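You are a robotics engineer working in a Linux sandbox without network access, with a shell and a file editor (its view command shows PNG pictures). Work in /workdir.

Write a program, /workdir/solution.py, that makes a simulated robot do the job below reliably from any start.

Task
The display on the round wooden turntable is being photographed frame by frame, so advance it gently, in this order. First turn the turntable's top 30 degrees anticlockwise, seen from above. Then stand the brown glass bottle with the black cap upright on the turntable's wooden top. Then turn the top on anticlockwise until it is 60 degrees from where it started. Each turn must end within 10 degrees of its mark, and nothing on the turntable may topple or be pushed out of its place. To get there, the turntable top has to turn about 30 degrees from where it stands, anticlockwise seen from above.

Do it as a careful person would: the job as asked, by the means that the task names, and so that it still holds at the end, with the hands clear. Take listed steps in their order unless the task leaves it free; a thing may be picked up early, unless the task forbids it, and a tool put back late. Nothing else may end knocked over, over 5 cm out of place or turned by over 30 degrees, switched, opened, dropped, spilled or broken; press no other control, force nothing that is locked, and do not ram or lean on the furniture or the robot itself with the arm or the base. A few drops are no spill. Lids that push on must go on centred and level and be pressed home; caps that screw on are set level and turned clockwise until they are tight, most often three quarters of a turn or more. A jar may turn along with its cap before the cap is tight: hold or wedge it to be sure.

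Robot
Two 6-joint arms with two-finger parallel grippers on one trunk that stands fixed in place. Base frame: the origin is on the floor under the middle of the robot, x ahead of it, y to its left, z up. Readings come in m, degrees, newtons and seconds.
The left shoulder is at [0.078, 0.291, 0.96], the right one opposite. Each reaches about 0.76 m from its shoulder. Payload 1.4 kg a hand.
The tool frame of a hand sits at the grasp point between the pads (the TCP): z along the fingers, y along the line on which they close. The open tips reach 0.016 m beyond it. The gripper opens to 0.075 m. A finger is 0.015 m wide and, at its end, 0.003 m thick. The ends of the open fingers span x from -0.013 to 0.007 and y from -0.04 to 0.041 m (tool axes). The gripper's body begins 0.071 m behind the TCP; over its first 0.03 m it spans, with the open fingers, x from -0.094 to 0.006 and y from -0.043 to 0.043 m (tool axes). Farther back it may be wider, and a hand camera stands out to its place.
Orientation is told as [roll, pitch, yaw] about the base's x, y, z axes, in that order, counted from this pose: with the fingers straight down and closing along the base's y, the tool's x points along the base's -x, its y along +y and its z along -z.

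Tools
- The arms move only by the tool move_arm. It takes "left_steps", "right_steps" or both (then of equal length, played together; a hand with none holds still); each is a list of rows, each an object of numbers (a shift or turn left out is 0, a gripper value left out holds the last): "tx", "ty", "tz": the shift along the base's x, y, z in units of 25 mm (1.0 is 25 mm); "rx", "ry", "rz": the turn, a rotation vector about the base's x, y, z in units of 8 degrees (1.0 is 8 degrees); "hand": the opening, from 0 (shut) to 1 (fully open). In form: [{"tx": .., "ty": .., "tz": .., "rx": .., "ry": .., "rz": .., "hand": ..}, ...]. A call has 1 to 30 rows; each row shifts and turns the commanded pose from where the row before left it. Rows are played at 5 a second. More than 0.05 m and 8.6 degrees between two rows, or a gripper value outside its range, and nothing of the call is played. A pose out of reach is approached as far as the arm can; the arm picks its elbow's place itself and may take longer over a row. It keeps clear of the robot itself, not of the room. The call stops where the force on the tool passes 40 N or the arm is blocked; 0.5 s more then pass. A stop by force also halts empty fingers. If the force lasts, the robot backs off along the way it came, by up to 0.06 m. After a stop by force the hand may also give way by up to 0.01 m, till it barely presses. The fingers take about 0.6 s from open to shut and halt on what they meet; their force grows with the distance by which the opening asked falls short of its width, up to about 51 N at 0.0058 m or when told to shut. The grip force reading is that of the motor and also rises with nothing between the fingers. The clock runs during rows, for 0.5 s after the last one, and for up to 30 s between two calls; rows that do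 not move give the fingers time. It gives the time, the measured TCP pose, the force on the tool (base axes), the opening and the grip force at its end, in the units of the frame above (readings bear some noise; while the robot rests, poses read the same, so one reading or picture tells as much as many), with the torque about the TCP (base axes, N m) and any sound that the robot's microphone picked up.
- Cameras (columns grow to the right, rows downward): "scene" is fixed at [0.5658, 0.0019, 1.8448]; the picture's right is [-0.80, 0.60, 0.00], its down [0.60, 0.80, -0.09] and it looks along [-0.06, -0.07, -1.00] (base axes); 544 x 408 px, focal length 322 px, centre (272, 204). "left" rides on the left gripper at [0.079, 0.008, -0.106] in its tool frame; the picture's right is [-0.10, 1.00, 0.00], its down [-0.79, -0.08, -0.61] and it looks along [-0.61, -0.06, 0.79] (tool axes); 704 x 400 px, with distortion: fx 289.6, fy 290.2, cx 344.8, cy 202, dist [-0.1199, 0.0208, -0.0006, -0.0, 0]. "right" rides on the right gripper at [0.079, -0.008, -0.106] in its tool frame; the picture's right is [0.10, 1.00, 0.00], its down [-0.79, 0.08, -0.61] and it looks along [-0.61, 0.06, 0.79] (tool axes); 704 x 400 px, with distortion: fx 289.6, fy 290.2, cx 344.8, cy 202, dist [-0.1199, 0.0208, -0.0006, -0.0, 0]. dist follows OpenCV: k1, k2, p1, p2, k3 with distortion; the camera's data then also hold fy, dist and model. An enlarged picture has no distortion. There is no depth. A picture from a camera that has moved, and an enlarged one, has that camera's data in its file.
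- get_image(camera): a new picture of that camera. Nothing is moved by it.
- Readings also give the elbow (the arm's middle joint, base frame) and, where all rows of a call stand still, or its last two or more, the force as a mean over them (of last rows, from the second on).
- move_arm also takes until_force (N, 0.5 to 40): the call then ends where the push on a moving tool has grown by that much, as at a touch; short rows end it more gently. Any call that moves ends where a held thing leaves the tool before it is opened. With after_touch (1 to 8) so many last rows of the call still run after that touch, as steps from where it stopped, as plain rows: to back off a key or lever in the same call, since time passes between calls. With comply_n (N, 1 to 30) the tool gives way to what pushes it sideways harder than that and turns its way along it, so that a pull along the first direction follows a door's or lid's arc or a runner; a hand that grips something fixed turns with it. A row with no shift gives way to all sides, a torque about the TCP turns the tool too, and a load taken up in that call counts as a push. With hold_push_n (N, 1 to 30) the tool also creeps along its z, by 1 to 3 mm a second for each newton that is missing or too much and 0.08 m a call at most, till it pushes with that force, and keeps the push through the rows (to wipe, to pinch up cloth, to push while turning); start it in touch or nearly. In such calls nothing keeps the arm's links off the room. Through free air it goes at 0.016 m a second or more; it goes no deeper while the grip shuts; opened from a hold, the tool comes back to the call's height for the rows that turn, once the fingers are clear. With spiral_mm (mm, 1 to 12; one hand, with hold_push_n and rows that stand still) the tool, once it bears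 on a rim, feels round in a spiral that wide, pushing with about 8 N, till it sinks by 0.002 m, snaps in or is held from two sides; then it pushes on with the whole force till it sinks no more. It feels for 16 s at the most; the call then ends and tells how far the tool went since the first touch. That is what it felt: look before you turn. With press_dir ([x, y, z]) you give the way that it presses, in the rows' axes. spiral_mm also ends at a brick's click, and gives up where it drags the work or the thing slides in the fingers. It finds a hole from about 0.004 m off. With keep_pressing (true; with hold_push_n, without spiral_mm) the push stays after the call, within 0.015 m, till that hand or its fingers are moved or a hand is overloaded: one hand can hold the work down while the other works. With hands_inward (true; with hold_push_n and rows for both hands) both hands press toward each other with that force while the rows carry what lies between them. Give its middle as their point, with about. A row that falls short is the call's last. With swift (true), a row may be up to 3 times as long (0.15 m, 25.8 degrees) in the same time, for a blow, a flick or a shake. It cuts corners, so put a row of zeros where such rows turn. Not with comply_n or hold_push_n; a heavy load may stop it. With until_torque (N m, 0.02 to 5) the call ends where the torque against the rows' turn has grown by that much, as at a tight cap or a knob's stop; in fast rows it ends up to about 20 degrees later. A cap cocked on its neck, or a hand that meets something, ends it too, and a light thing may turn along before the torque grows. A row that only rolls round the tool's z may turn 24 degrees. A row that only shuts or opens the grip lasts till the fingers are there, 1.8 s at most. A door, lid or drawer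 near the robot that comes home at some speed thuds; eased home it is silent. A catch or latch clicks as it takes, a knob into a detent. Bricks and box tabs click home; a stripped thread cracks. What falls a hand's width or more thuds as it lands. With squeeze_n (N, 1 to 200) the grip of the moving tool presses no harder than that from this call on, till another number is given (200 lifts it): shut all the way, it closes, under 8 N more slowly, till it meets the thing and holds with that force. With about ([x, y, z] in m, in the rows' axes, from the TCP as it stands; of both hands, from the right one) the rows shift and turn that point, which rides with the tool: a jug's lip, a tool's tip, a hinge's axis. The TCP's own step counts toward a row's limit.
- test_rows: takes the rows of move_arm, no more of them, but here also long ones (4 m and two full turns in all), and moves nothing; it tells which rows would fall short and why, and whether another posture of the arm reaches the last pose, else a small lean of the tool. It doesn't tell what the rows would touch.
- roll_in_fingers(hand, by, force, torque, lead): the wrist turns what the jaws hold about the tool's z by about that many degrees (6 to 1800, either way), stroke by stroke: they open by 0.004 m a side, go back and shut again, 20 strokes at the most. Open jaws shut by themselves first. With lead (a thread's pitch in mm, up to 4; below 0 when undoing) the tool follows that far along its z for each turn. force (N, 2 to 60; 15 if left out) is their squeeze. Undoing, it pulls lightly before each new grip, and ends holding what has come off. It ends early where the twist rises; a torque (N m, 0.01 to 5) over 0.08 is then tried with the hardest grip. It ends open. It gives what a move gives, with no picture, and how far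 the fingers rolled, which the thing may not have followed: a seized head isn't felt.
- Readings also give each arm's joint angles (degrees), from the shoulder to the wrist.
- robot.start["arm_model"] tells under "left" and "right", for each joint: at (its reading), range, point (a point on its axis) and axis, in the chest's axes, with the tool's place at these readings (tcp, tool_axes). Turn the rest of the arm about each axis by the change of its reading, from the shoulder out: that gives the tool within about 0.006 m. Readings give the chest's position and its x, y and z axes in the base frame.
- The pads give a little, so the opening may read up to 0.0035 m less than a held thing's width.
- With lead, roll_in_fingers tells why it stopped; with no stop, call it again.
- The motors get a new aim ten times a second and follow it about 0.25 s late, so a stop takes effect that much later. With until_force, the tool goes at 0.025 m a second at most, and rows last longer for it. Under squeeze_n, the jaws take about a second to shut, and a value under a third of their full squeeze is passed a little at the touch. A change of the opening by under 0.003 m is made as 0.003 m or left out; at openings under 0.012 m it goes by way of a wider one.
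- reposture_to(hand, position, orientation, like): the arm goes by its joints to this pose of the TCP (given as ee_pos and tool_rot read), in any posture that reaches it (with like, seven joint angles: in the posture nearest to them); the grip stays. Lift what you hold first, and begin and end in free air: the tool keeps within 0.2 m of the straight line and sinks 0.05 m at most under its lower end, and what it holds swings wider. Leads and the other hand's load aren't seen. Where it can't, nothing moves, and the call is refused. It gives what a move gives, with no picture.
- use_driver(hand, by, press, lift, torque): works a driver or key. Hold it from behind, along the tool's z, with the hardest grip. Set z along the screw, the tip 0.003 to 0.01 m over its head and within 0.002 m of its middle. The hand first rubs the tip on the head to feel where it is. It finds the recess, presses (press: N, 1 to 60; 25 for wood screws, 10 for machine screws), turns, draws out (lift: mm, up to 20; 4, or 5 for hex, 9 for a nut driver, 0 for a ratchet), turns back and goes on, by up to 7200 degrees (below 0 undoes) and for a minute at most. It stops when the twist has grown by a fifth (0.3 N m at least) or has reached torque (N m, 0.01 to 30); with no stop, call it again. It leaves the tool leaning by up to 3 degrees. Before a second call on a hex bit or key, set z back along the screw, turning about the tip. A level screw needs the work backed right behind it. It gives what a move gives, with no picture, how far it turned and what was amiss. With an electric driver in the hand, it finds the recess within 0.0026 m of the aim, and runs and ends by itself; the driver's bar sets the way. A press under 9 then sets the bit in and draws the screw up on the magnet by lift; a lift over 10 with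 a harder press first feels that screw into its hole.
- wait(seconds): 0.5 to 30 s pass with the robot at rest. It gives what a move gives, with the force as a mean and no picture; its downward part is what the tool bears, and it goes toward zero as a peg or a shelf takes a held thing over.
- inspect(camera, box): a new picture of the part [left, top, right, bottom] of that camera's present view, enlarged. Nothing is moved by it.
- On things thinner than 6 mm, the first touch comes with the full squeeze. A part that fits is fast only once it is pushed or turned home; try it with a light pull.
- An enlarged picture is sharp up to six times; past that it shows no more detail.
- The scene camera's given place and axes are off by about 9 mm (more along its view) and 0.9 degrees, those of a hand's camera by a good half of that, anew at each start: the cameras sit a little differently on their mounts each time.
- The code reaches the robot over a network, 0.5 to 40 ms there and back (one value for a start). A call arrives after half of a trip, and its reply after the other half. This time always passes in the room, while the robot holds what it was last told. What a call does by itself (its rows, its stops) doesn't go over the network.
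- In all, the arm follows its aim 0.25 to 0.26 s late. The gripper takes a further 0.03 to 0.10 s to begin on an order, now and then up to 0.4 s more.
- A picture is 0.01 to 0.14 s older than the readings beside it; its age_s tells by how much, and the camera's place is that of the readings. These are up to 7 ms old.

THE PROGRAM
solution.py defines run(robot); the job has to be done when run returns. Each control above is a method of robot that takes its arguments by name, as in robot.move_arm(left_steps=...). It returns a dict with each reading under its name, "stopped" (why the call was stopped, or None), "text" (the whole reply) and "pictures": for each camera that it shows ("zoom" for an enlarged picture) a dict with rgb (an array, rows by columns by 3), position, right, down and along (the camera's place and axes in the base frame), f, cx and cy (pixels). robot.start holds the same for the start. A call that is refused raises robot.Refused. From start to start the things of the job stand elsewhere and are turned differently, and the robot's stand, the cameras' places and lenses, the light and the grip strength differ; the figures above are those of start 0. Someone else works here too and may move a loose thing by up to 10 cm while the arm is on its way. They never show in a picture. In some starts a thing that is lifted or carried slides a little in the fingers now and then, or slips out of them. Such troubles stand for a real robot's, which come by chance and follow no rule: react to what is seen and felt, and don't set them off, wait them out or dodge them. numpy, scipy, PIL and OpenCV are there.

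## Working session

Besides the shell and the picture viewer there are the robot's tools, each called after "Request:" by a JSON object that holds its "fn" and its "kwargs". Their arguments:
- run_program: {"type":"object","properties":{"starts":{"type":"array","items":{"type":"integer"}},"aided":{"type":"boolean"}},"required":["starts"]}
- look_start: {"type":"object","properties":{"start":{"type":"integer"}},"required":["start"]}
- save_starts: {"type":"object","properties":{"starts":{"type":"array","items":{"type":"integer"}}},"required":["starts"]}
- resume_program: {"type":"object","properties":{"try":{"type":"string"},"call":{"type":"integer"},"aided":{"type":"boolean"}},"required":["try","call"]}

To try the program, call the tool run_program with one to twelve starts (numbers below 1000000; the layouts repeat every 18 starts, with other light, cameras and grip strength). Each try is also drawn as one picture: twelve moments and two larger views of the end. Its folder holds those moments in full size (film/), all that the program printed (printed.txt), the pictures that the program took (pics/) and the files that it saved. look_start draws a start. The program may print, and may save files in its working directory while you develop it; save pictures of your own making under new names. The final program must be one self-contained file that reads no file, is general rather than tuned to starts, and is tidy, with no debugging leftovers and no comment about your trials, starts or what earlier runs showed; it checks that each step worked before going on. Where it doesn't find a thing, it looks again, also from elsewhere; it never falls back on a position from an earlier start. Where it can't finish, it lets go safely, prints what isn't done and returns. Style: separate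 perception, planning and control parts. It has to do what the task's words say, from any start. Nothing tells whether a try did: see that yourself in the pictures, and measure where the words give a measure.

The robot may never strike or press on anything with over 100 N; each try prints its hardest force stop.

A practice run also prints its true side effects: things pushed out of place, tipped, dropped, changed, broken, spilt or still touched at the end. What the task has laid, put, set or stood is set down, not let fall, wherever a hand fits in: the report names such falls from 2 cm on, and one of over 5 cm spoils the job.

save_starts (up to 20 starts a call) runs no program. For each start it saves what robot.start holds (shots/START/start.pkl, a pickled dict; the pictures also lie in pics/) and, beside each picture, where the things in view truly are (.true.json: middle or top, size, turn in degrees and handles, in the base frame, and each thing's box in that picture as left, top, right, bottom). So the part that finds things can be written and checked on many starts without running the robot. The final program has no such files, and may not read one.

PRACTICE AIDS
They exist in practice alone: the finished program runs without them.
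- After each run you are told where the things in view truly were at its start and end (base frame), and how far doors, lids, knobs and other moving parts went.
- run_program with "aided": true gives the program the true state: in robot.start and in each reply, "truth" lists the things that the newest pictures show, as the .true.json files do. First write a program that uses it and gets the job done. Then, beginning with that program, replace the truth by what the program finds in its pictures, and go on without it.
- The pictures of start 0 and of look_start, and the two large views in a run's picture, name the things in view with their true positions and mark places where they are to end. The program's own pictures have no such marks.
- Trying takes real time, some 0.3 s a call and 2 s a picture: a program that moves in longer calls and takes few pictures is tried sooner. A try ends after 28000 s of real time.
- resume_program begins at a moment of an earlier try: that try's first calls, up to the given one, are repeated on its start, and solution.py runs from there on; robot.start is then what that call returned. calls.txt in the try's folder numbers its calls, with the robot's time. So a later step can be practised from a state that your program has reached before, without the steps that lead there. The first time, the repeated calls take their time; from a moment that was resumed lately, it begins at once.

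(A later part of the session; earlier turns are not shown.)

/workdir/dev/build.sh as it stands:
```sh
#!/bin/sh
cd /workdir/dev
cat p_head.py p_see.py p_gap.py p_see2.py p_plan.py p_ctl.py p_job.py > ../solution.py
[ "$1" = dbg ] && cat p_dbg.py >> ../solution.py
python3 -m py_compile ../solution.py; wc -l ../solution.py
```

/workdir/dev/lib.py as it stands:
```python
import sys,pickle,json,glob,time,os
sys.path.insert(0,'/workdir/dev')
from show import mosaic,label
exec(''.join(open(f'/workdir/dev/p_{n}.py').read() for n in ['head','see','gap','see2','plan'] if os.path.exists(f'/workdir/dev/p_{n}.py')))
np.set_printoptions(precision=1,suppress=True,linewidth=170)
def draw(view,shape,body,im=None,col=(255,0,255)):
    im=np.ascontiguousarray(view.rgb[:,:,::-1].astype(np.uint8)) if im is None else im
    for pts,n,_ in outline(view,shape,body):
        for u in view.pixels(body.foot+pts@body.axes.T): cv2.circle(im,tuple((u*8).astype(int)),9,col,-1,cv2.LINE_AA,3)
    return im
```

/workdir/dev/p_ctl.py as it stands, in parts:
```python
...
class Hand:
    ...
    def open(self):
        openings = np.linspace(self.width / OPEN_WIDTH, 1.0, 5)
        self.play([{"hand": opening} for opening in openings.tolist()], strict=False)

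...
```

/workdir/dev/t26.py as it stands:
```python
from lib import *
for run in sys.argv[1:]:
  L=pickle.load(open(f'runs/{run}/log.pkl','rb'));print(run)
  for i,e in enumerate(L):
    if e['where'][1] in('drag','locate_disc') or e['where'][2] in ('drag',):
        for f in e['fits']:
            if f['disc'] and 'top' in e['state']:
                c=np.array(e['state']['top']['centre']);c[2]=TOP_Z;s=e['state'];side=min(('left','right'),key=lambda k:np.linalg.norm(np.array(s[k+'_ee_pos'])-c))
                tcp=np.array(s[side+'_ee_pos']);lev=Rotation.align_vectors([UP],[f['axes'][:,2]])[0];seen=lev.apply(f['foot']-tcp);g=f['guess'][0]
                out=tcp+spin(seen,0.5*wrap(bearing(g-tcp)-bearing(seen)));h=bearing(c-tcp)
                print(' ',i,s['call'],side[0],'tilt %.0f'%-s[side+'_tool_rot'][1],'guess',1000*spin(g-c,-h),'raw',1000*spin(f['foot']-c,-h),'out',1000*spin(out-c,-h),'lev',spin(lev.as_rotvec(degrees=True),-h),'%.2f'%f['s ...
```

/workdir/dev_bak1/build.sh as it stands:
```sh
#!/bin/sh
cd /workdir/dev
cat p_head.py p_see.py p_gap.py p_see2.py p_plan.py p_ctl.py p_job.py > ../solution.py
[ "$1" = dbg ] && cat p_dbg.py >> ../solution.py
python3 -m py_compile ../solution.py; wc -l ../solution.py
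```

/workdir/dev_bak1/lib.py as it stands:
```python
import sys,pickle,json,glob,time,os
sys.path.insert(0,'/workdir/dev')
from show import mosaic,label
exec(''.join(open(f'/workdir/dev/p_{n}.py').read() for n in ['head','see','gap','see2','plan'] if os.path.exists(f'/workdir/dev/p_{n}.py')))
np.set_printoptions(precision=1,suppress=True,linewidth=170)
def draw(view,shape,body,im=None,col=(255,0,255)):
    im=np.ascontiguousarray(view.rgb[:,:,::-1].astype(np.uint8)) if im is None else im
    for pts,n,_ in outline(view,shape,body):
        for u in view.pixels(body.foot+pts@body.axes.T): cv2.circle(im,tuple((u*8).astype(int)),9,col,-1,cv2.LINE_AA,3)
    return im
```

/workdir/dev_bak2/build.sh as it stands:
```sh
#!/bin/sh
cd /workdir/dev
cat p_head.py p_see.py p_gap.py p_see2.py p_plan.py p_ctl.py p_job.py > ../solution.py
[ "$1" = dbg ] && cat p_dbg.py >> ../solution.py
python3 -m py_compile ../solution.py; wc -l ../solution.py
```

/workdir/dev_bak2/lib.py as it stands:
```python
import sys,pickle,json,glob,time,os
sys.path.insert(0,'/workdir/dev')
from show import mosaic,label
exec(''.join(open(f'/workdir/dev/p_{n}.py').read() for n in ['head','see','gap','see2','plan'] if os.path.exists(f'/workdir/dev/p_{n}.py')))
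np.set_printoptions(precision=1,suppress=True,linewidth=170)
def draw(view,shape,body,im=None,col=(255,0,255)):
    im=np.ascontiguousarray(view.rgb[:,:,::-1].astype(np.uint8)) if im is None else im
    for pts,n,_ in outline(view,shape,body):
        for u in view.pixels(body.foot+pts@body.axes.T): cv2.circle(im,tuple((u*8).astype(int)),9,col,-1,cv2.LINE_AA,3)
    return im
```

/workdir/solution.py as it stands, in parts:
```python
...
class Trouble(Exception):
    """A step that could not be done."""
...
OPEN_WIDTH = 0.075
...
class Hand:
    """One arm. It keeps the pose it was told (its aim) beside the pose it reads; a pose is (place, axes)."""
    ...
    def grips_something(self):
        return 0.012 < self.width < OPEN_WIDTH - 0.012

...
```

Request:
{"fn": "run_program", "kwargs": {"starts": [109], "aided": true}}

```text
start 109: the program ran to its end; ended at 117 s after 111 calls; force stops 0; side effects: none; picture: runs/026_start109/film.png
truly, at the start (base frame, m): turntable top middle [0.455, -0.481, 0.767], turned to 155.0 degrees (shut 0.0, open 360.0); lemon fragrance bottle middle [0.231, -0.344, 0.79], turned -110.0 degrees; spray trigger middle [0.253, -0.669, 0.936], turned to -0.0 degrees (shut 0.0, open 22.0); spray head middle [0.221, -0.686, 0.864], turned 118.0 degrees; plastic beaker middle [0.129, -0.615, 0.772], turned -40.0 degrees; fragrance bottle cap middle [0.231, -0.344, 0.836], turned -110.0 degrees; dropper cap middle [0.371, -0.513, 0.855], turned -84.0 degrees; spray bottle middle [0.216, -0.689, 0.809], turned 118.0 degrees; number four scale middle [0.037, -0.539, 0.75], turned -135.0 degrees; dye bottle middle [0.371, -0.513, 0.82], turned -84.0 degrees; candle glass middle [0.083, -0.677, 0.786],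 turned -105.0 degrees; number four scale tare button middle [0.012, -0.468, 0.761], slid to -0.0 (shut 0.0, open 0.001); dropper cap middle [0.392, -0.405, 0.855], turned -112.0 degrees; wax leaf middle [0.413, -0.466, 0.815], turned 100.0 degrees; dropper cap middle [0.431, -0.588, 0.855], turned -22.0 degrees; wax succulent middle [0.421, -0.485, 0.817], turned -28.0 degrees
truly, at the end (base frame, m): turntable top middle [0.455, -0.481, 0.767], turned to 214.7 degrees (shut 0.0, open 360.0); lemon fragrance bottle middle [0.343, -0.583, 0.826], turned 153.0 degrees; spray trigger middle [0.253, -0.669, 0.936], turned to -0.0 degrees (shut 0.0, open 22.0); spray head middle [0.221, -0.686, 0.864], turned 118.0 degrees; fragrance bottle cap middle [0.343, -0.583, 0.872], turned 153.0 degrees; dropper cap middle [0.357, -0.497, 0.855], turned -52.0 degrees; dropper cap middle [0.378, -0.395, 0.855], turned -115.0 degrees; dye bottle middle [0.357, -0.497, 0.82], turned -52.0 degrees; plastic beaker middle [0.129, -0.615, 0.772], turned -40.0 degrees; dye bottle middle [0.378, -0.395, 0.82], turned -115.0 degrees; spray bottle middle [0.216, -0.689, 0.809], turned 118.0 degrees; number four scale tare button middle [0.012, -0.468, 0.761], slid to -0.0 (shut 0.0, open 0.001); wax succulent middle [0.411, -0.454, 0.819], turned -169.0 degrees; wax succulent middle [0.412, -0.481, 0.819], turned -101.0 degrees; number four scale middle [0.037, -0.539, 0.75], turned -135.0 degrees; wax leaf middle [0.42, -0.51, 0.815], turned 160.0 degrees
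truly, parts that move: turntable top turns from 0 (shut) to 360 (open) degrees: 155 at the start, 149.5 to 216.9 on the way, 214.7 at the end; spray trigger turns from 0 (shut) to 22 (open) degrees: -0 at the start, -0 to -0 on the way, -0 at the end; number four scale tare button slides from 0 (shut) to 1 (open) mm: -0 at the start, -0 to -0 on the way, -0 at the end
  c6 surv 0.0 155.0 [-222,137,-36] [-224,137,23]0 e105 f2
   right 100.0 30.0 -47.7 35.0 1.6
  c19 bear True [6,1,3]
  c31 surv 28.5 183.4 [-222,137,-36] [-224,137,23]0 e105 f13
   right 0.0 10.4 -119.5 -168 15.4
  c78 bear True [-1,-2,-4]
  c88 surv 28.0 183.3 [-145,-27,0] [-149,-29,59]0 e100 f6
   right 130.0 32.0 -60.4 35.0 1.6
  c97 bear True [1,0,0]
  c111 surv 59.5 214.7 [-109,-100,0] [-112,-102,59]0 e105 f9
Done: the top stands at 59.5 degrees with the bottle on it.
```

```bash
cd /workdir; cut -c1-125 runs/026_start109/trace.txt; cat runs/026_start109/holds.txt; python3 dev/t26.py 026_start109
```

```text
12 drag g ang 105.2 r 172 z 66 now 155.0 [-0.1, -35.1, -47.9] [-4.7, 0.4, -0.2] [5, 14, 0, 128, 16, 118, 48]
14 shift settle ang 104.0 r 168 z 67 now 155.0 [0.1, -35.2, -48.0] [-3.8, -0.2, -1.2] [5, 14, 0, 127, 16, 117, 47]
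16 shift bear_down ang 99.4 r 167 z 33 now 152.0 [2.7, -36.7, -49.4] [-0.4, 1.6, 6.2] [5, 21, 0, 129, 5, 117, 47]
18 shift bear_down ang 97.3 r 167 z 33 now 149.5 [4.2, -37.5, -50.3] [0.4, 1.6, 7.4] [5, 21, 0, 129, 3, 117, 47]
20 bear_down g ang 102.0 r 169 z 32 now 154.6 [0.9, -35.7, -48.1] [2.4, 0.8, 6.7] [5, 20, 0, 129, 7, 117, 47]
22 drag g ang 130.7 r 168 z 32 now 183.2 [0.4, -37.6, -48.1] [-0.2, 2.7, 12.4] [-1, 6, 0, 149, -4, 116, 40]
24 relax drag ang 130.5 r 167 z 34 now 183.4 [0.3, -35.7, -48.1] [-3.5, 0.6, 1.4] [-2, 7, 0, 148, -1, 115, 40]
26 drag g ang 128.0 r 159 z 39 now 183.4 [1.4, -37.1, -48.8] [-1.3, 0.5, -1.0] [-2, 7, 0, 146, -2, 115, 40]
39 shift go ang 149.6 r 250 z 78 now 183.4 [-0.1, -0.8, 10.5] [-0.9, -0.9, 2.3] [-12, -2, 0, 138, 42, 90, -22]
42 shift go ang 149.2 r 254 z 19 now 183.4 [-0.1, -0.7, 10.4] [0.9, -0.4, 1.3] [-11, 9, 0, 145, 25, 90, -22]
45 shift go ang 149.5 r 263 z 19 now 183.4 [0.2, 0.1, 10.5] [2.5, -2.0, -1.3] [-11, 8, 0, 146, 26, 90, -21]
47 shift settle ang 149.7 r 264 z 21 now 183.4 [0.4, 0.4, 10.4] [-2.5, 0.9, -1.7] [-11, 8, 0, 146, 26, 90, -21]
49 shift settle ang 149.2 r 259 z 23 now 183.4 [0.2, 0.0, 10.4] [-1.9, -0.1, -0.2] [-11, 8, 0, 145, 27, 90, -21]
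51 shift settle ang 149.3 r 258 z 23 now 183.4 [0.2, -0.1, 10.4] [1.0, -0.1, 0.2] [-11, 8, 0, 145, 27, 90, -21]
53 shift settle ang 149.6 r 260 z 21 now 183.4 [0.2, 0.0, 10.4] [0.7, 0.2, -0.4] [-11, 8, 0, 146, 26, 90, -22]
55 take_bottle transfer ang 149.6 r 261 z 21 now 183.4 [0.3, 0.0, 10.4] [0.9, 0.4, 0.6] [-11, 8, 0, 146, 26, 90, -22]
58 shift go ang 150.0 r 263 z 36 now 183.4 [0.4, 0.3, 10.5] [-0.1, 0.1, -3.9] [-11, 4, 0, 145, 31, 90, -22]
60 shift settle ang 149.9 r 263 z 41 now 183.4 [0.4, 0.2, 10.5] [0.8, 0.5, -4.5] [-11, 3, 0, 145, 32, 90, -22]
62 transfer g ang -166.8 r 245 z 42 now 183.4 [0.2, -0.5, -119.0] [-1.7, 4.0, -1.1] [-64, 20, 0, 123, 37, 90, 55]
65 shift go ang -167.5 r 246 z 68 now 183.4 [-0.8, 0.2, -119.1] [0.8, -0.3, -5.0] [-64, 17, 0, 120, 44, 90, 55]
67 shift settle ang -167.6 r 246 z 72 now 183.4 [-0.9, 0.2, -119.1] [1.0, -0.4, -3.7] [-64, 16, 0, 120, 45, 90, 55]
69 shift go ang -163.2 r 177 z 79 now 183.4 [0.3, -0.3, -119.5] [-4.2, 3.3, -1.9] [-53, 21, 0, 111, 48, 90, 67]
71 shift settle ang -163.7 r 174 z 79 now 183.4 [0.2, -0.3, -119.5] [-1.5, 0.4, -1.3] [-52, 21, 0, 111, 48, 90, 67]
74 shift go ang -164.7 r 160 z 79 now 183.4 [0.2, -0.3, -119.5] [-3.1, 2.6, -1.1] [-50, 22, 0, 110, 48, 90, 70]
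77 shift bear_down ang -163.9 r 159 z 59 now 183.4 [0.5, -0.3, -119.5] [0.4, -1.4, 2.0] [-50, 24, 0, 112, 44, 90, 70]
79 bear_down g ang -163.8 r 159 z 58 now 183.3 [0.4, -0.5, -119.5] [0.8, -0.8, 1.7] [-50, 24, 0, 112, 44, 90, 70]
81 relax transfer ang -163.9 r 160 z 59 now 183.2 [0.3, -0.3, -119.6] [-1.6, 2.3, 0.8] [-50, 24, 0, 112, 44, 90, 69]
83 transfer g ang -164.0 r 161 z 58 now 183.3 [0.2, -0.2, -119.5] [-0.3, 0.9, -0.4] [-50, 24, 0, 112, 44, 90, 69]
94 drag g ang 131.2 r 170 z 72 now 183.3 [0.2, -35.7, -60.6] [-4.0, 1.7, 1.9] [0, 2, 0, 140, 19, 120, 55]
96 shift bear_down ang 130.6 r 168 z 32 now 182.8 [0.7, -35.9, -60.7] [-2.4, 1.2, 9.0] [0, 10, 0, 144, 7, 120, 55]
98 bear_down g ang 130.8 r 169 z 31 now 183.0 [0.4, -35.5, -60.3] [-2.0, 1.6, 9.1] [0, 10, 0, 144, 7, 120, 54]
100 drag g ang 166.3 r 170 z 34 now 216.9 [-2.0, -36.9, -59.5] [1.8, 0.9, 8.8] [-22, 2, 0, 154, -6, 113, 32]
102 shift drag ang 162.9 r 169 z 34 now 214.3 [-1.7, -37.1, -59.7] [-0.8, -1.5, 9.0] [-20, 2, 0, 154, -5, 114, 34]
104 relax drag ang 164.1 r 168 z 34 now 214.6 [-0.6, -36.3, -60.7] [1.5, 1.2, 2.8] [-21, 1, 0, 154, -4, 113, 34]
106 drag g ang 165.1 r 161 z 38 now 214.7 [0.8, -37.1, -61.6] [0.2, 1.2, -1.6] [-22, 1, 0, 154, -6, 112, 33]
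56 0.0462 [0,-2,-1] -0.4 0.7 0.45 [-224,136,23]0 [-225,132,21]
63 0.0462 [-4,-2,-1] 2.5 1.4 0.47 [-226,-39,44]4 [-239,-56,42]
72 0.0462 [0,-1,-2] -1.2 0.5 0.48 [-159,-35,80]5 [-167,-49,79]
75 0.0462 [0,0,-2] -0.4 1.1 0.46 [-146,-29,81]5 [-154,-42,79]
026_start109
  4 9 r tilt 35 guess [ -5.9 -24.1   0. ] raw [ 1.9  8.1 18.9] out [ -5.3 -11.2   2.4] lev [-3.2  3.5  0. ] 0.92
  19 91 r tilt 35 guess [-1.1 -7.4  0. ] raw [ 4.5  7.  18.6] out [-1.1 -3.5  5.1] lev [-3.4  2.9  0. ] 0.86
```

```bash
cd /workdir; python3 - <<'E'
import glob,re
for p in sorted(glob.glob('runs/*/holds.txt')):
    o=[]
    for l in open(p):
        m=re.findall(r'\[(-?\d+),(-?\d+),(-?\d+)\](\d*)',l)
        if len(m)==3: o.append(f"{int(m[2][2])-int(m[1][2])}/{m[1][3]}/w{float(l.split()[1])*1000:.0f}")
    if o: print(p[5:-10],*o)
E
```

```text
017_start1 -5/0/w45 -3/2/w45 -4/3/w45 -3/3/w45
017_start10 0/0/w46 1/1/w46 0/2/w46 1/1/w46
017_start11 1/0/w46 -1/1/w46 -1/2/w46 -1/1/w46
017_start12 12/2/w43 10/2/w43 11/2/w43 11/2/w43
017_start13 5/0/w45 7/1/w45 8/3/w45 7/1/w45
017_start9 13/0/w44 13/4/w44 13/4/w44 37/3/w44
019_start12 9/0/w44 7/2/w44 8/1/w44 8/1/w44
019_start13 7/0/w44 5/1/w44 8/2/w44 6/1/w44
019_start5 -5/1/w43 -5/1/w43 -4/3/w42 -4/2/w42
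019_start9 10/0/w44 7/1/w44 18/6/w44
020_start14 -7/0/w46 -3/4/w46 -4/3/w46 -4/3/w46
020_start15 4/0/w45 2/0/w45 3/1/w45 4/1/w45
020_start16 3/0/w45 2/1/w45 3/1/w44 2/0/w44
020_start17 -4/0/w46 -3/1/w46 -3/1/w46 -3/1/w46
020_start2 -1/0/w44 -1/2/w44 -2/1/w44 -1/1/w44
022_start0 1/0/w46 -1/2/w46 0/1/w46 0/1/w46
022_start112 1/0/w45 0/2/w45 0/1/w45 -1/1/w45
022_start13 10/0/w44 8/0/w44 9/0/w44 10/0/w44
022_start5 -5/0/w43 -4/0/w42 -3/1/w42 -1/5/w41 -2/3/w41
022_start8 3/0/w45 2/2/w45 2/1/w45 2/1/w45
025_start109 -2/0/w46 -2/4/w46 -1/6/w46 -1/5/w46
025_start112 1/0/w44 -2/1/w44 -1/1/w44 -1/1/w44
025_start13 7/0/w46 5/1/w46 7/2/w46 6/1/w46
025_start5 -3/0/w43 -3/1/w43 -1/2/w43 -3/1/w43
026_start109 -2/0/w46 -2/4/w46 -1/5/w46 -2/5/w46
```

```bash
cd /workdir; dev/build.sh dbg
```

```text
1235 ../solution.py
```

Request:
{"fn": "run_program", "kwargs": {"starts": [9,27,45], "aided": true}}

```text
start 9: the program ran to its end; ended at 137 s after 76 calls; force stops 0; side effects: none; picture: runs/027_start9/film.png
truly, at the start (base frame, m): turntable top middle [0.762, -0.069, 0.767], turned to 155.0 degrees (shut 0.0, open 360.0); lemon fragrance bottle middle [0.421, 0.082, 0.79], turned 146.0 degrees; wooden turntable top [0.762, -0.069, 0.776], turned -25.0 degrees; fragrance bottle cap middle [0.421, 0.082, 0.836], turned 146.0 degrees; probe cover middle [0.509, 0.349, 0.942], turned 170.0 degrees; glass measuring jug middle [0.518, 0.263, 0.811], turned -14.0 degrees; number two thermometer middle [0.528, 0.287, 0.852], turned 170.0 degrees; number four scale tare button middle [0.439, -0.373, 0.761], slid to -0.0 (shut 0.0, open 0.001); number two cork trivet middle [0.546, 0.271, 0.745], turned -80.0 degrees; number two scale power button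 middle [0.428, 0.419, 0.761], slid to -0.0 (shut 0.0, open 0.001); dropper cap middle [0.664, -0.06, 0.855], turned -67.0 degrees; dye bottle middle [0.664, -0.06, 0.82], turned -67.0 degrees; number four scale power button middle [0.439, -0.438, 0.761], slid to -0.0 (shut 0.0, open 0.001); laminated work mat middle [0.542, 0.37, 0.74], turned -90.0 degrees; number four scale middle [0.507, -0.405, 0.75], turned -90.0 degrees; number two scale tare button middle [0.43, 0.484, 0.761], slid to -0.0 (shut 0.0, open 0.001)
truly, at the end (base frame, m): turntable top middle [0.762, -0.069, 0.767], turned to 213.9 degrees (shut 0.0, open 360.0); lemon fragrance bottle middle [0.706, -0.214, 0.826], turned 175.0 degrees; probe cover middle [0.509, 0.349, 0.942], turned 170.0 degrees; number two scale tare button middle [0.43, 0.484, 0.761], slid to -0.0 (shut 0.0, open 0.001); number two scale power button middle [0.428, 0.419, 0.761], slid to -0.0 (shut 0.0, open 0.001); checked cloth middle [0.269, -0.565, 0.682], its own corners [[0.352, -0.698, 0.587], [0.344, -0.422, 0.589], [0.249, -0.444, 0.552], [0.264, -0.696, 0.557]], 24% lying open; number four scale power button middle [0.439, -0.438, 0.761], slid to -0.0 (shut 0.0, open 0.001); number four scale tare button middle [0.439, -0.373, 0.761], slid to -0.0 (shut 0.0, open 0.001); rose candle middle [0.435, 0.655, 0.786], turned -155.0 degrees; number two scale middle [0.497, 0.449, 0.75], turned -92.0 degrees; number four thermometer middle [0.545, -0.614, 0.851], turned -38.0 degrees; glass measuring jug middle [0.51, -0.611, 0.811], turned 54.0 degrees; number four scale middle [0.507, -0.405, 0.75], turned -90.0 degrees; laminated work mat middle [0.525, -0.493, 0.74], turned -91.0 degrees
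truly, parts that move: turntable top turns from 0 (shut) to 360 (open) degrees: 155 at the start, 155 to 213.9 on the way, 213.9 at the end; number four scale tare button slides from 0 (shut) to 1 (open) mm: -0 at the start, -0 to -0 on the way, -0 at the end; number two scale power button slides from 0 (shut) to 1 (open) mm: -0 at the start, -0 to -0 on the way, -0 at the end; number four scale power button slides from 0 (shut) to 1 (open) mm: -0 at the start, -0 to -0 on the way, -0 at the end; number two scale tare button slides from 0 (shut) to 1 (open) mm: -0 at the start, -0 to -0 on the way, -0 at the end; spray trigger turns from 0 (shut) to 22 (open) degrees: -0 at the start, -0 to -0 on the way, -0 at the end
  c5 surv 0.0 155.0 [-339,152,-36] [-341,151,23]0 e104 f4
   right 200.0 30.0 2.8 35.0 1.3
  c14 bear True [5,3,5]
  c23 surv 28.0 182.8 [-338,152,-36] [-341,151,23]0 e49 f9
   right 45.0 46.5 43.0 -141 13.0
  c51 bear True [3,-1,-5]
  c58 surv 28.0 183.0 [-120,-94,0] [-122,-96,59]0 e59 f14
   right 175.0 32.0 21.9 35.0 1.7
  c68 bear True [3,2,3]
  c76 surv 59.0 213.9 [-54,-142,0] [-56,-145,59]0 e59 f11
Done: the top stands at 59.0 degrees with the bottle on it.

start 27: the program ran to its end; ended at 139 s after 79 calls; force stops 0; side effects: none; picture: runs/027_start27/film.png
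truly, at the start (base frame, m): turntable top middle [0.762, -0.069, 0.767], turned to 155.0 degrees (shut 0.0, open 360.0); lemon fragrance bottle middle [0.421, 0.082, 0.79], turned 146.0 degrees; wooden turntable top [0.762, -0.069, 0.776], turned -25.0 degrees; fragrance bottle cap middle [0.421, 0.082, 0.836], turned 146.0 degrees; probe cover middle [0.509, 0.349, 0.942], turned 170.0 degrees; candle wick middle [0.523, 0.26, 0.805], turned 112.0 degrees; glass measuring jug middle [0.518, 0.263, 0.811], turned -14.0 degrees; number two thermometer middle [0.528, 0.287, 0.852], turned 170.0 degrees; number four scale tare button middle [0.439, -0.373, 0.761], slid to -0.0 (shut 0.0, open 0.001); number two cork trivet middle [0.546, 0.271, 0.745], turned -80.0 degrees; number two scale power button middle [0.428, 0.419, 0.761], slid to -0.0 (shut 0.0, open 0.001); dropper cap middle [0.664, -0.06, 0.855], turned -67.0 degrees; dye bottle middle [0.664, -0.06, 0.82], turned -67.0 degrees; number four scale power button middle [0.439, -0.438, 0.761], slid to -0.0 (shut 0.0, open 0.001); laminated work mat middle [0.542, 0.37, 0.74], turned -90.0 degrees; number four scale middle [0.507, -0.405, 0.75], turned -90.0 degrees
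truly, at the end (base frame, m): turntable top middle [0.762, -0.069, 0.767], turned to 214.2 degrees (shut 0.0, open 360.0); lemon fragrance bottle middle [0.693, -0.204, 0.826], turned 173.0 degrees; probe cover middle [0.509, 0.349, 0.942], turned 170.0 degrees; number two scale tare button middle [0.43, 0.484, 0.761], slid to -0.0 (shut 0.0, open 0.001); checked cloth middle [0.269, -0.565, 0.682], its own corners [[0.352, -0.698, 0.587], [0.344, -0.422, 0.589], [0.249, -0.444, 0.552], [0.264, -0.696, 0.557]], 24% lying open; number two scale power button middle [0.428, 0.419, 0.761], slid to -0.0 (shut 0.0, open 0.001); number four scale power button middle [0.439, -0.438, 0.761], slid to -0.0 (shut 0.0, open 0.001); number four scale tare button middle [0.439, -0.373, 0.761], slid to -0.0 (shut 0.0, open 0.001); rose candle middle [0.435, 0.655, 0.786], turned -155.0 degrees; number two scale middle [0.497, 0.449, 0.75], turned -92.0 degrees; number four thermometer middle [0.545, -0.614, 0.851], turned -38.0 degrees; glass measuring jug middle [0.51, -0.611, 0.811], turned 54.0 degrees; number four scale middle [0.507, -0.405, 0.75], turned -90.0 degrees; laminated work mat middle [0.525, -0.493, 0.74], turned -91.0 degrees
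truly, parts that move: turntable top turns from 0 (shut) to 360 (open) degrees: 155 at the start, 154.9 to 214.3 on the way, 214.2 at the end; number four scale tare button slides from 0 (shut) to 1 (open) mm: -0 at the start, -0 to -0 on the way, -0 at the end; number two scale power button slides from 0 (shut) to 1 (open) mm: -0 at the start, -0 to -0 on the way, -0 at the end; number four scale power button slides from 0 (shut) to 1 (open) mm: -0 at the start, -0 to -0 on the way, -0 at the end; number two scale tare button slides from 0 (shut) to 1 (open) mm: -0 at the start, -0 to -0 on the way, -0 at the end; spray trigger turns from 0 (shut) to 22 (open) degrees: -0 at the start, -0 to -0 on the way, -0 at the end
  c5 surv 0.0 155.0 [-338,147,-36] [-341,151,23]0 e105 f5
   right 190.0 30.0 6.2 35.0 4.5
  c13 bear True [5,5,7]
  c21 surv 31.0 186.3 [-338,147,-36] [-341,151,23]0 e49 f13
   right 45.0 45.0 43.9 -144 16.7
  c55 bear True [5,2,-4]
  c62 surv 31.5 186.5 [-125,-86,0] [-124,-87,59]0 e58 f13
   right 180.0 28.5 21.0 35.0 2.1
  c71 bear True [1,4,-2]
  c79 surv 59.0 214.2 [-71,-134,0] [-69,-135,59]0 e63 f10
Done: the top stands at 59.0 degrees with the bottle on it.

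start 45: the program ran to its end; ended at 138 s after 81 calls; force stops 0; side effects: none; picture: runs/027_start45/film.png
truly, at the start (base frame, m): turntable top middle [0.762, -0.069, 0.767], turned to 155.0 degrees (shut 0.0, open 360.0); lemon fragrance bottle middle [0.421, 0.082, 0.79], turned 146.0 degrees; wooden turntable top [0.762, -0.069, 0.776], turned -25.0 degrees; fragrance bottle cap middle [0.421, 0.082, 0.836], turned 146.0 degrees; number four scale tare button middle [0.44, -0.373, 0.761], slid to -0.0 (shut 0.0, open 0.001); candle wick middle [0.523, 0.26, 0.805], turned 112.0 degrees; glass measuring jug middle [0.518, 0.264, 0.811], turned -14.0 degrees; number two thermometer middle [0.528, 0.287, 0.852], turned 170.0 degrees; number four scale power button middle [0.44, -0.438, 0.761], slid to -0.0 (shut 0.0, open 0.001); dropper cap middle [0.664, -0.059, 0.855], turned -67.0 degrees; number two scale power button middle [0.428, 0.419, 0.761], slid to -0.0 (shut 0.0, open 0.001); number four scale middle [0.508, -0.405, 0.75], turned -90.0 degrees; number two cork trivet middle [0.546, 0.271, 0.745], turned -80.0 degrees; dye bottle middle [0.664, -0.059, 0.82], turned -67.0 degrees; laminated work mat middle [0.542, 0.37, 0.74], turned -90.0 degrees; dropper cap middle [0.725, -0.15, 0.855], turned -39.0 degrees
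truly, at the end (base frame, m): turntable top middle [0.762, -0.069, 0.767], turned to 214.4 degrees (shut 0.0, open 360.0); lemon fragrance bottle middle [0.684, -0.205, 0.826], turned 159.0 degrees; number two scale tare button middle [0.429, 0.484, 0.761], slid to -0.0 (shut 0.0, open 0.001); checked cloth middle [0.269, -0.565, 0.682], its own corners [[0.352, -0.698, 0.587], [0.344, -0.422, 0.589], [0.249, -0.444, 0.552], [0.264, -0.696, 0.557]], 24% lying open; number two scale power button middle [0.428, 0.419, 0.761], slid to -0.0 (shut 0.0, open 0.001); number four scale power button middle [0.44, -0.438, 0.761], slid to -0.0 (shut 0.0, open 0.001); number four scale tare button middle [0.44, -0.373, 0.761], slid to -0.0 (shut 0.0, open 0.001); rose candle middle [0.435, 0.655, 0.786], turned -155.0 degrees; number two scale middle [0.497, 0.45, 0.75], turned -91.0 degrees; number four thermometer middle [0.546, -0.613, 0.851], turned -38.0 degrees; glass measuring jug middle [0.511, -0.611, 0.811], turned 54.0 degrees; number four scale middle [0.508, -0.405, 0.75], turned -90.0 degrees; laminated work mat middle [0.525, -0.493, 0.74], turned -91.0 degrees
truly, parts that move: turntable top turns from 0 (shut) to 360 (open) degrees: 155 at the start, 155 to 214.8 on the way, 214.4 at the end; number four scale tare button slides from 0 (shut) to 1 (open) mm: -0 at the start, -0 to -0 on the way, -0 at the end; number four scale power button slides from 0 (shut) to 1 (open) mm: -0 at the start, -0 to -0 on the way, -0 at the end; number two scale power button slides from 0 (shut) to 1 (open) mm: -0 at the start, -0 to -0 on the way, -0 at the end; number two scale tare button slides from 0 (shut) to 1 (open) mm: -0 at the start, -0 to -0 on the way, -0 at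 the end
  c6 surv 0.0 155.0 [-338,152,-36] [-341,151,23]0 e105 f4
   right 200.0 30.0 4.4 35.0 1.6
  c14 bear True [3,2,3]
  c22 surv 30.0 185.3 [-337,152,-36] [-341,151,23]0 e50 f13
   right 45.0 47.5 30.7 -147 13.3
  c55 bear True [4,0,-6]
  c62 surv 30.0 185.1 [-132,-80,0] [-134,-81,59]0 e67 f12
   right 175.0 30.0 23.0 35.0 2.2
  c72 bear True [1,3,1]
  c81 surv 59.0 214.4 [-76,-135,0] [-78,-136,59]0 e58 f12
Done: the top stands at 59.0 degrees with the bottle on it.
```

```bash
cd /workdir; tail -n 9 runs/027_*/holds.txt
```

```text
==> runs/027_start27/holds.txt <==
39 0.0445 [1,-3,-3] -40.1 0.0 0.45 [-338,148,23]1 [-343,167,40]
44 0.0445 [1,-3,-3] -37.7 -1.0 0.50 [-211,-129,64]4 [-207,-123,76]
51 0.0445 [1,-3,0] -40.2 -0.9 0.51 [-138,-99,83]5 [-134,-89,97]
53 0.0445 [0,-3,2] -40.3 -0.7 0.52 [-124,-91,95]4 [-121,-80,108]

==> runs/027_start45/holds.txt <==
41 0.0445 [3,2,5] -35.8 -0.7 0.53 [-342,151,23]0 [-345,172,39]
45 0.0445 [4,1,2] -35.0 -1.1 0.48 [-221,-117,60]2 [-214,-110,72]
50 0.0445 [4,2,2] -35.8 -1.4 0.47 [-142,-92,95]2 [-136,-80,109]
53 0.0445 [3,1,4] -36.0 -0.8 0.52 [-134,-82,96]2 [-128,-71,109]

==> runs/027_start9/holds.txt <==
35 0.0451 [0,-2,-6] -37.0 -0.2 0.42 [-340,150,23]0 [-347,169,31]
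40 0.0447 [1,-1,-5] -36.1 -0.9 0.42 [-206,-143,60]3 [-203,-138,64]
47 0.0447 [1,0,-5] -36.3 -0.4 0.38 [-132,-107,93]3 [-130,-97,97]
49 0.0447 [-1,0,-1] -38.8 -0.6 0.46 [-121,-99,96]3 [-119,-89,101]
```

```bash
cd /workdir; cat > dev/p_fault.py <<'E'

_play, _Hand_init = Hand.play, Hand.__init__
FAULT = {}
def _init(self, robot, side):
    _Hand_init(self, robot, side); FAULT['kind'] = FAULTS.get(round(robot.start['right_ee_pos'][0], 4))
Hand.__init__ = _init
def _faulty(self, rows, strict=True):
    names = [sys._getframe(i).f_code.co_name for i in range(1, 5)]
    kind = FAULT.get('kind')
    total = np.array([[r.get(k, 0) for k in ('tx', 'ty', 'tz')] for r in rows]).sum(0) * .025
    if kind and self.grips_something():
        where, share, stop = kind
        hit = {'carry': names[:2] == ['follow', 'transfer'], 'rise': 'bring_over_spot' in names and total[2] > .02,
               'in': 'bring_over_spot' in names and np.hypot(*total[:2]) > .04}[where]
        if hit:
            FAULT['kind'] = None; n = max(1, round(share * len(rows))); print('  FAULT', kind)
            _play(self, rows[:n], strict)
            w = self.width / OPEN_WIDTH
            _play(self, [{'hand': w + .14}, {'hand': 0.0}] if stop else [{'hand': w + .055}, {'hand': 0.0}], False)
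            print('  width', self.width)
            if stop:
                self.aim, self.aim_axes = self.place, self.axes
                raise Trouble('fault')
            rows = rows[n:]
    _play(self, rows, strict)
Hand.play = _faulty
E
cat > dev/fault.sh <<'E'
#!/bin/sh
cd /workdir; dev/build.sh dbg
python3 - "$1" >> solution.py <<'F'
import pickle,sys
print('FAULTS =',{round(pickle.load(open(f'/workdir/shots/{n}/start.pkl','rb'))['right_ee_pos'][0],4):k for n,k in eval(sys.argv[1]).items()})
F
cat dev/p_fault.py >> solution.py
E
chmod +x dev/fault.sh; dev/fault.sh "{0:('carry',.5,1),2:('rise',1,1),3:('in',.5,1),7:('in',1,1)}"; grep ^FAULTS solution.py
```

```text
1235 ../solution.py
FAULTS = {0.2677: ('carry', 0.5, 1), 0.3114: ('rise', 1, 1), 0.2654: ('in', 0.5, 1), 0.3066: ('in', 1, 1)}
```

Request:
{"fn": "run_program", "kwargs": {"starts": [0,2,3,7], "aided": true}}

```text
start 0: the program ran to its end; ended at 175 s after 104 calls; force stops 0; side effects: none; picture: runs/028_start0/film.png
truly, at the start (base frame, m): turntable top middle [0.712, -0.069, 0.767], turned to 155.0 degrees (shut 0.0, open 360.0); lemon fragrance bottle middle [0.469, 0.062, 0.79], turned 158.0 degrees; fragrance bottle cap middle [0.469, 0.062, 0.836], turned 158.0 degrees; number four scale power button middle [0.389, -0.438, 0.761], slid to -0.0 (shut 0.0, open 0.001); probe cover middle [0.459, 0.349, 0.942], turned 170.0 degrees; number four scale tare button middle [0.389, -0.373, 0.761], slid to -0.0 (shut 0.0, open 0.001); glass measuring jug middle [0.468, 0.263, 0.811], turned -14.0 degrees; number two thermometer middle [0.478, 0.287, 0.852], turned 170.0 degrees; number four thermometer middle [0.495, -0.614, 0.851], turned -38.0 degrees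; number four scale middle [0.457, -0.405, 0.75], turned -90.0 degrees; glass measuring jug middle [0.46, -0.611, 0.811], turned 54.0 degrees; laminated work mat middle [0.475, -0.493, 0.74], turned -91.0 degrees; checked cloth middle [0.219, -0.565, 0.682], its own corners [[0.302, -0.698, 0.587], [0.294, -0.422, 0.589], [0.199, -0.444, 0.552], [0.214, -0.696, 0.557]], 24% lying open; number two cork trivet middle [0.496, 0.271, 0.745], turned -80.0 degrees; number four cork trivet middle [0.478, -0.585, 0.745], turned 20.0 degrees; number two scale power button middle [0.378, 0.419, 0.761], slid to -0.0 (shut 0.0, open 0.001)
truly, at the end (base frame, m): turntable top middle [0.712, -0.069, 0.767], turned to 215.5 degrees (shut 0.0, open 360.0); lemon fragrance bottle middle [0.575, -0.15, 0.826], turned 127.0 degrees; probe cover middle [0.459, 0.349, 0.942], turned 170.0 degrees; number four scale power button middle [0.389, -0.438, 0.761], slid to -0.0 (shut 0.0, open 0.001); number two scale tare button middle [0.38, 0.484, 0.761], slid to -0.0 (shut 0.0, open 0.001); number two scale power button middle [0.378, 0.419, 0.761], slid to -0.0 (shut 0.0, open 0.001); number four scale tare button middle [0.389, -0.373, 0.761], slid to -0.0 (shut 0.0, open 0.001); checked cloth middle [0.219, -0.565, 0.682], its own corners [[0.302, -0.698, 0.587], [0.294, -0.422, 0.589], [0.199, -0.444, 0.552], [0.214, -0.696, 0.557]], 24% lying open; rose candle middle [0.385, 0.655, 0.786], turned -155.0 degrees; number four thermometer middle [0.495, -0.614, 0.851], turned -38.0 degrees; glass measuring jug middle [0.46, -0.611, 0.811], turned 54.0 degrees; number four scale middle [0.457, -0.405, 0.75], turned -90.0 degrees; number two scale middle [0.447, 0.449, 0.75], turned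 -92.0 degrees; probe cover middle [0.546, -0.653, 0.941], turned -38.0 degrees; laminated work mat middle [0.475, -0.493, 0.74], turned -91.0 degrees; wooden stirrer middle [0.359, 0.815, 0.826], turned -130.0 degrees
truly, parts that move: turntable top turns from 0 (shut) to 360 (open) degrees: 155 at the start, 155 to 215.5 on the way, 215.5 at the end; number four scale power button slides from 0 (shut) to 1 (open) mm: -0 at the start, -0 to -0 on the way, -0 at the end; number four scale tare button slides from 0 (shut) to 1 (open) mm: -0 at the start, -0 to -0 on the way, -0 at the end; number two scale power button slides from 0 (shut) to 1 (open) mm: -0 at the start, -0 to -0 on the way, -0 at the end; number two scale tare button slides from 0 (shut) to 1 (open) mm: -0 at the start, -0 to -0 on the way, -0 at the end; spray trigger turns from 0 (shut) to 22 (open) degrees: -0 at the start, -0 to -0 on the way, -0 at the end
  c5 surv 0.0 155.0 [-240,131,-36] [-243,131,23]0 e104 f5
   right 205.0 30.0 12.6 35.0 0.9
  c13 bear True [6,4,5]
  c21 surv 28.5 183.6 [-240,131,-36] [-243,131,23]0 e76 f9
   right 45.0 26.4 11.0 174 8.9
  FAULT ('carry', 0.5, 1)
  width 0.0447
This step is begun anew: fault
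  c40 bear True [-1,0,-1]
  c47 surv 28.5 183.6 [-255,88,-36] [-257,88,23]0 e92 f10
   right 45.0 55.1 -4.2 180 8.9
  c80 bear True [-3,2,-3]
  c87 surv 29.0 184.0 [-157,3,0] [-159,2,59]0 e84 f10
   right 220.0 31.0 10.1 35.0 2.3
  c95 bear True [1,4,2]
  c104 surv 60.5 215.5 [-136,-80,0] [-137,-81,59]0 e59 f10
Done: the top stands at 60.5 degrees with the bottle on it.

start 2: the program ran to its end; ended at 144 s after 81 calls; force stops 0; side effects: oil lemon tipped; oil lemon was dropped, not set down; picture: runs/028_start2/film.png
truly, at the start (base frame, m): turntable top middle [0.712, -0.069, 0.767], turned to 155.0 degrees (shut 0.0, open 360.0); lemon fragrance bottle middle [0.457, -0.021, 0.79], turned 130.0 degrees; wooden turntable top [0.712, -0.069, 0.776], turned -25.0 degrees; fragrance bottle cap middle [0.457, -0.021, 0.836], turned 130.0 degrees; dropper cap middle [0.614, -0.06, 0.855], turned -67.0 degrees; probe cover middle [0.459, 0.349, 0.942], turned 170.0 degrees; number four scale tare button middle [0.389, -0.373, 0.761], slid to -0.0 (shut 0.0, open 0.001); candle wick middle [0.473, 0.26, 0.805], turned 112.0 degrees; dye bottle middle [0.614, -0.06, 0.82], turned -67.0 degrees; glass measuring jug middle [0.468, 0.263, 0.811], turned -14.0 degrees; number two thermometer middle [0.478, 0.287, 0.852], turned 170.0 degrees; dropper cap middle [0.675, -0.15, 0.855], turned -39.0 degrees; number four scale middle [0.457, -0.405, 0.75], turned -90.0 degrees; number four scale power button middle [0.389, -0.438, 0.761], slid to -0.0 (shut 0.0, open 0.001); wax leaf middle [0.671, -0.088, 0.815], turned 145.0 degrees; wax succulent middle [0.671, -0.058, 0.819], turned -116.0 degrees
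truly, at the end (base frame, m): turntable top middle [0.712, -0.069, 0.767], turned to 186.8 degrees (shut 0.0, open 360.0); lemon fragrance bottle middle [0.381, -0.08, 0.763], turned 108.0 degrees; probe cover middle [0.459, 0.349, 0.942], turned 170.0 degrees; number two scale tare button middle [0.38, 0.484, 0.761], slid to -0.0 (shut 0.0, open 0.001); number two scale power button middle [0.378, 0.419, 0.761], slid to -0.0 (shut 0.0, open 0.001); number four scale power button middle [0.389, -0.438, 0.761], slid to -0.0 (shut 0.0, open 0.001); rose candle middle [0.385, 0.655, 0.786], turned -155.0 degrees; checked cloth middle [0.219, -0.565, 0.682], its own corners [[0.302, -0.698, 0.587], [0.294, -0.422, 0.589], [0.199, -0.444, 0.552], [0.214, -0.696, 0.557]], 24% lying open; number four scale tare button middle [0.389, -0.373, 0.761], slid to -0.0 (shut 0.0, open 0.001); number four thermometer middle [0.495, -0.614, 0.851], turned -38.0 degrees; number two scale middle [0.447, 0.449, 0.75], turned -92.0 degrees; glass measuring jug middle [0.46, -0.611, 0.811], turned 54.0 degrees; number four scale middle [0.457, -0.405, 0.75], turned -90.0 degrees; probe cover middle [0.546, -0.653, 0.941], turned -38.0 degrees; tealight middle [0.45, 0.63, 0.751], turned 180.0 degrees; laminated work mat middle [0.475, -0.493, 0.74], turned -91.0 degrees
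truly, parts that move: turntable top turns from 0 (shut) to 360 (open) degrees: 155 at the start, 155 to 186.8 on the way, 186.8 at the end; number four scale tare button slides from 0 (shut) to 1 (open) mm: -0 at the start, -0 to -0 on the way, -0 at the end; number four scale power button slides from 0 (shut) to 1 (open) mm: -0 at the start, -0 to -0 on the way, -0 at the end; number two scale tare button slides from 0 (shut) to 1 (open) mm: -0 at the start, -0 to -0 on the way, -0 at the end; number two scale power button slides from 0 (shut) to 1 (open) mm: -0 at the start, -0 to -0 on the way, -0 at the end; spray trigger turns from 0 (shut) to 22 (open) degrees: -0 at the start, -0 to -0 on the way, -0 at the end
  c6 surv 0.0 155.0 [-253,49,-36] [-255,48,23]0 e104 f2
   right 205.0 30.0 1.3 35.0 1.0
  c14 bear True [3,1,0]
  c23 surv 32.0 186.8 [-253,49,-36] [-255,48,23]0 e69 f9
   right 45.0 32.9 8.5 177 8.9
  FAULT ('rise', 1, 1)
  width 0.0
This step is begun anew: fault
  c81 surv 32.0 186.8 None [-331,-11,-4]91 e97 f6
Not done: standing the bottle on the top; turning the top to 60 degrees (the bottle can't be found standing).

start 3: the program ran to its end; ended at 144 s after 80 calls; force stops 0; side effects: oil lemon tipped; oil lemon was dropped, not set down; picture: runs/028_start3/film.png
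truly, at the start (base frame, m): turntable top middle [0.712, -0.019, 0.767], turned to 155.0 degrees (shut 0.0, open 360.0); lemon fragrance bottle middle [0.481, 0.036, 0.79], turned 35.0 degrees; wooden turntable top [0.712, -0.019, 0.776], turned -25.0 degrees; probe cover middle [0.459, 0.399, 0.942], turned 170.0 degrees; candle wick middle [0.473, 0.31, 0.805], turned 112.0 degrees; fragrance bottle cap middle [0.481, 0.036, 0.836], turned 35.0 degrees; number two thermometer middle [0.478, 0.337, 0.852], turned 170.0 degrees; glass measuring jug middle [0.468, 0.313, 0.811], turned -14.0 degrees; number two cork trivet middle [0.496, 0.321, 0.745], turned -80.0 degrees; number two scale power button middle [0.378, 0.469, 0.761], slid to -0.0 (shut 0.0, open 0.001); dropper cap middle [0.659, 0.084, 0.855], turned -130.0 degrees; dropper cap middle [0.614, -0.01, 0.855], turned -67.0 degrees; laminated work mat middle [0.492, 0.42, 0.74], turned -90.0 degrees; dye bottle middle [0.659, 0.084, 0.82], turned -130.0 degrees; number four scale tare button middle [0.389, -0.323, 0.761], slid to -0.0 (shut 0.0, open 0.001); dye bottle middle [0.614, -0.01, 0.82], turned -67.0 degrees
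truly, at the end (base frame, m): turntable top middle [0.712, -0.019, 0.767], turned to 184.3 degrees (shut 0.0, open 360.0); lemon fragrance bottle middle [0.429, 0.005, 0.763], turned 87.0 degrees; probe cover middle [0.459, 0.399, 0.942], turned 170.0 degrees; number two scale power button middle [0.378, 0.469, 0.761], slid to -0.0 (shut 0.0, open 0.001); number two scale tare button middle [0.38, 0.534, 0.761], slid to -0.0 (shut 0.0, open 0.001); checked cloth middle [0.219, -0.515, 0.682], its own corners [[0.302, -0.648, 0.587], [0.294, -0.372, 0.589], [0.199, -0.394, 0.552], [0.214, -0.646, 0.557]], 24% lying open; number four scale power button middle [0.389, -0.388, 0.761], slid to -0.0 (shut 0.0, open 0.001); number four thermometer middle [0.495, -0.564, 0.851], turned -38.0 degrees; glass measuring jug middle [0.46, -0.561, 0.811], turned 54.0 degrees; candle wick middle [0.465, -0.552, 0.798], turned 123.0 degrees; number two scale middle [0.447, 0.499, 0.75], turned -92.0 degrees; rose candle middle [0.385, 0.705, 0.786], turned -155.0 degrees; number four scale tare button middle [0.389, -0.323, 0.761], slid to -0.0 (shut 0.0, open 0.001); probe cover middle [0.546, -0.603, 0.941], turned -38.0 degrees; glass measuring jug middle [0.468, 0.313, 0.811], turned -14.0 degrees; candle wick middle [0.473, 0.31, 0.805], turned 112.0 degrees
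truly, parts that move: turntable top turns from 0 (shut) to 360 (open) degrees: 155 at the start, 155 to 184.5 on the way, 184.3 at the end; number two scale power button slides from 0 (shut) to 1 (open) mm: -0 at the start, -0 to -0 on the way, -0 at the end; number four scale tare button slides from 0 (shut) to 1 (open) mm: -0 at the start, -0 to -0 on the way, -0 at the end; number two scale tare button slides from 0 (shut) to 1 (open) mm: -0 at the start, -0 to -0 on the way, -0 at the end; number four scale power button slides from 0 (shut) to 1 (open) mm: -0 at the start, -0 to -0 on the way, -0 at the end; spray trigger turns from 0 (shut) to 22 (open) degrees: -0 at the start, -0 to -0 on the way, -0 at the end
  c5 surv 0.0 155.0 [-227,57,-36] [-231,55,23]0 e105 f6
   right 205.0 30.0 7.4 35.0 1.0
  c14 bear True [5,2,0]
  c22 surv 29.0 184.2 [-227,56,-36] [-231,55,23]0 e70 f8
   right 45.0 23.0 -1.4 180 7.8
  FAULT ('in', 0.5, 1)
  width 0.0
This step is begun anew: fault
  c80 surv 29.0 184.3 None [-283,24,-4]91 e89 f8
Not done: standing the bottle on the top; turning the top to 60 degrees (the bottle can't be found standing).

start 7: the program ran to its end; ended at 164 s after 92 calls; force stops 0; side effects: none; picture: runs/028_start7/film.png
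truly, at the start (base frame, m): turntable top middle [0.662, -0.069, 0.767], turned to 155.0 degrees (shut 0.0, open 360.0); lemon fragrance bottle middle [0.43, -0.089, 0.79], turned 57.0 degrees; fragrance bottle cap middle [0.43, -0.089, 0.836], turned 57.0 degrees; candle wick middle [0.423, 0.26, 0.805], turned 112.0 degrees; number two thermometer middle [0.428, 0.287, 0.852], turned 170.0 degrees; glass measuring jug middle [0.418, 0.263, 0.811], turned -14.0 degrees; probe cover middle [0.409, 0.349, 0.942], turned 170.0 degrees; dropper cap middle [0.564, -0.06, 0.855], turned -67.0 degrees; number two cork trivet middle [0.446, 0.271, 0.745], turned -80.0 degrees; dye bottle middle [0.564, -0.06, 0.82], turned -67.0 degrees; number four scale tare button middle [0.339, -0.373, 0.761], slid to -0.0 (shut 0.0, open 0.001); dropper cap middle [0.625, -0.15, 0.855], turned -39.0 degrees; dropper cap middle [0.609, 0.034, 0.855], turned -130.0 degrees; number two scale power button middle [0.328, 0.419, 0.761], slid to -0.0 (shut 0.0, open 0.001); wax leaf middle [0.621, -0.088, 0.815], turned 145.0 degrees; laminated work mat middle [0.442, 0.37, 0.74], turned -90.0 degrees
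truly, at the end (base frame, m): turntable top middle [0.662, -0.069, 0.767], turned to 218.1 degrees (shut 0.0, open 360.0); lemon fragrance bottle middle [0.516, -0.157, 0.826], turned 75.0 degrees; probe cover middle [0.409, 0.349, 0.942], turned 170.0 degrees; number two scale tare button middle [0.33, 0.484, 0.761], slid to -0.0 (shut 0.0, open 0.001); number four scale power button middle [0.339, -0.438, 0.761], slid to -0.0 (shut 0.0, open 0.001); number two scale power button middle [0.328, 0.419, 0.761], slid to -0.0 (shut 0.0, open 0.001); number four scale tare button middle [0.339, -0.373, 0.761], slid to -0.0 (shut 0.0, open 0.001); rose candle middle [0.335, 0.655, 0.786], turned -155.0 degrees; number four thermometer middle [0.445, -0.614, 0.851], turned -38.0 degrees; glass measuring jug middle [0.41, -0.611, 0.811], turned 54.0 degrees; candle wick middle [0.415, -0.602, 0.798], turned 123.0 degrees; checked cloth middle [0.169, -0.565, 0.682], its own corners [[0.252, -0.698, 0.587], [0.244, -0.422, 0.589], [0.149, -0.444, 0.552], [0.164, -0.696, 0.557]], 24% lying open; number two scale middle [0.397, 0.449, 0.75], turned -92.0 degrees; number four scale middle [0.407, -0.405, 0.75], turned -90.0 degrees; probe cover middle [0.496, -0.653, 0.941], turned -38.0 degrees; laminated work mat middle [0.425, -0.493, 0.74], turned -91.0 degrees
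truly, parts that move: turntable top turns from 0 (shut) to 360 (open) degrees: 155 at the start, 155 to 218.1 on the way, 218.1 at the end; number four scale tare button slides from 0 (shut) to 1 (open) mm: -0 at the start, -0 to -0 on the way, -0 at the end; number two scale power button slides from 0 (shut) to 1 (open) mm: -0 at the start, -0 to -0 on the way, -0 at the end; number two scale tare button slides from 0 (shut) to 1 (open) mm: -0 at the start, -0 to -0 on the way, -0 at the end; number four scale power button slides from 0 (shut) to 1 (open) mm: -0 at the start, -0 to -0 on the way, -0 at the end; spray trigger turns from 0 (shut) to 22 (open) degrees: -0 at the start, -0 to -0 on the way, -0 at the end
  c6 surv 0.0 155.0 [-230,-22,-36] [-232,-20,23]0 e105 f3
   right 215.0 30.0 12.1 35.0 1.0
  c15 bear True [12,6,19]
  c24 surv 37.5 192.7 [-230,-23,-36] [-232,-20,23]0 e69 f11
   right 240.0 -7.5 11.8 35.0 1.0
  c32 bear True [3,-1,3]
  c41 surv 30.5 185.4 [-230,-23,-36] [-232,-20,23]0 e86 f10
   right 45.0 14.6 -2.6 180 7.2
  FAULT ('in', 1, 1)
  width 0.0258
This step is begun anew: fault
  c67 bear True [-1,1,-1]
  c74 surv 29.0 183.9 [-169,7,0] [-170,9,59]0 e105 f8
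   right 225.0 31.0 10.2 35.0 1.5
  c83 bear True [1,0,-1]
  c92 surv 63.0 218.1 [-145,-89,0] [-146,-88,59]0 e69 f9
Done: the top stands at 63.0 degrees with the bottle on it.
```

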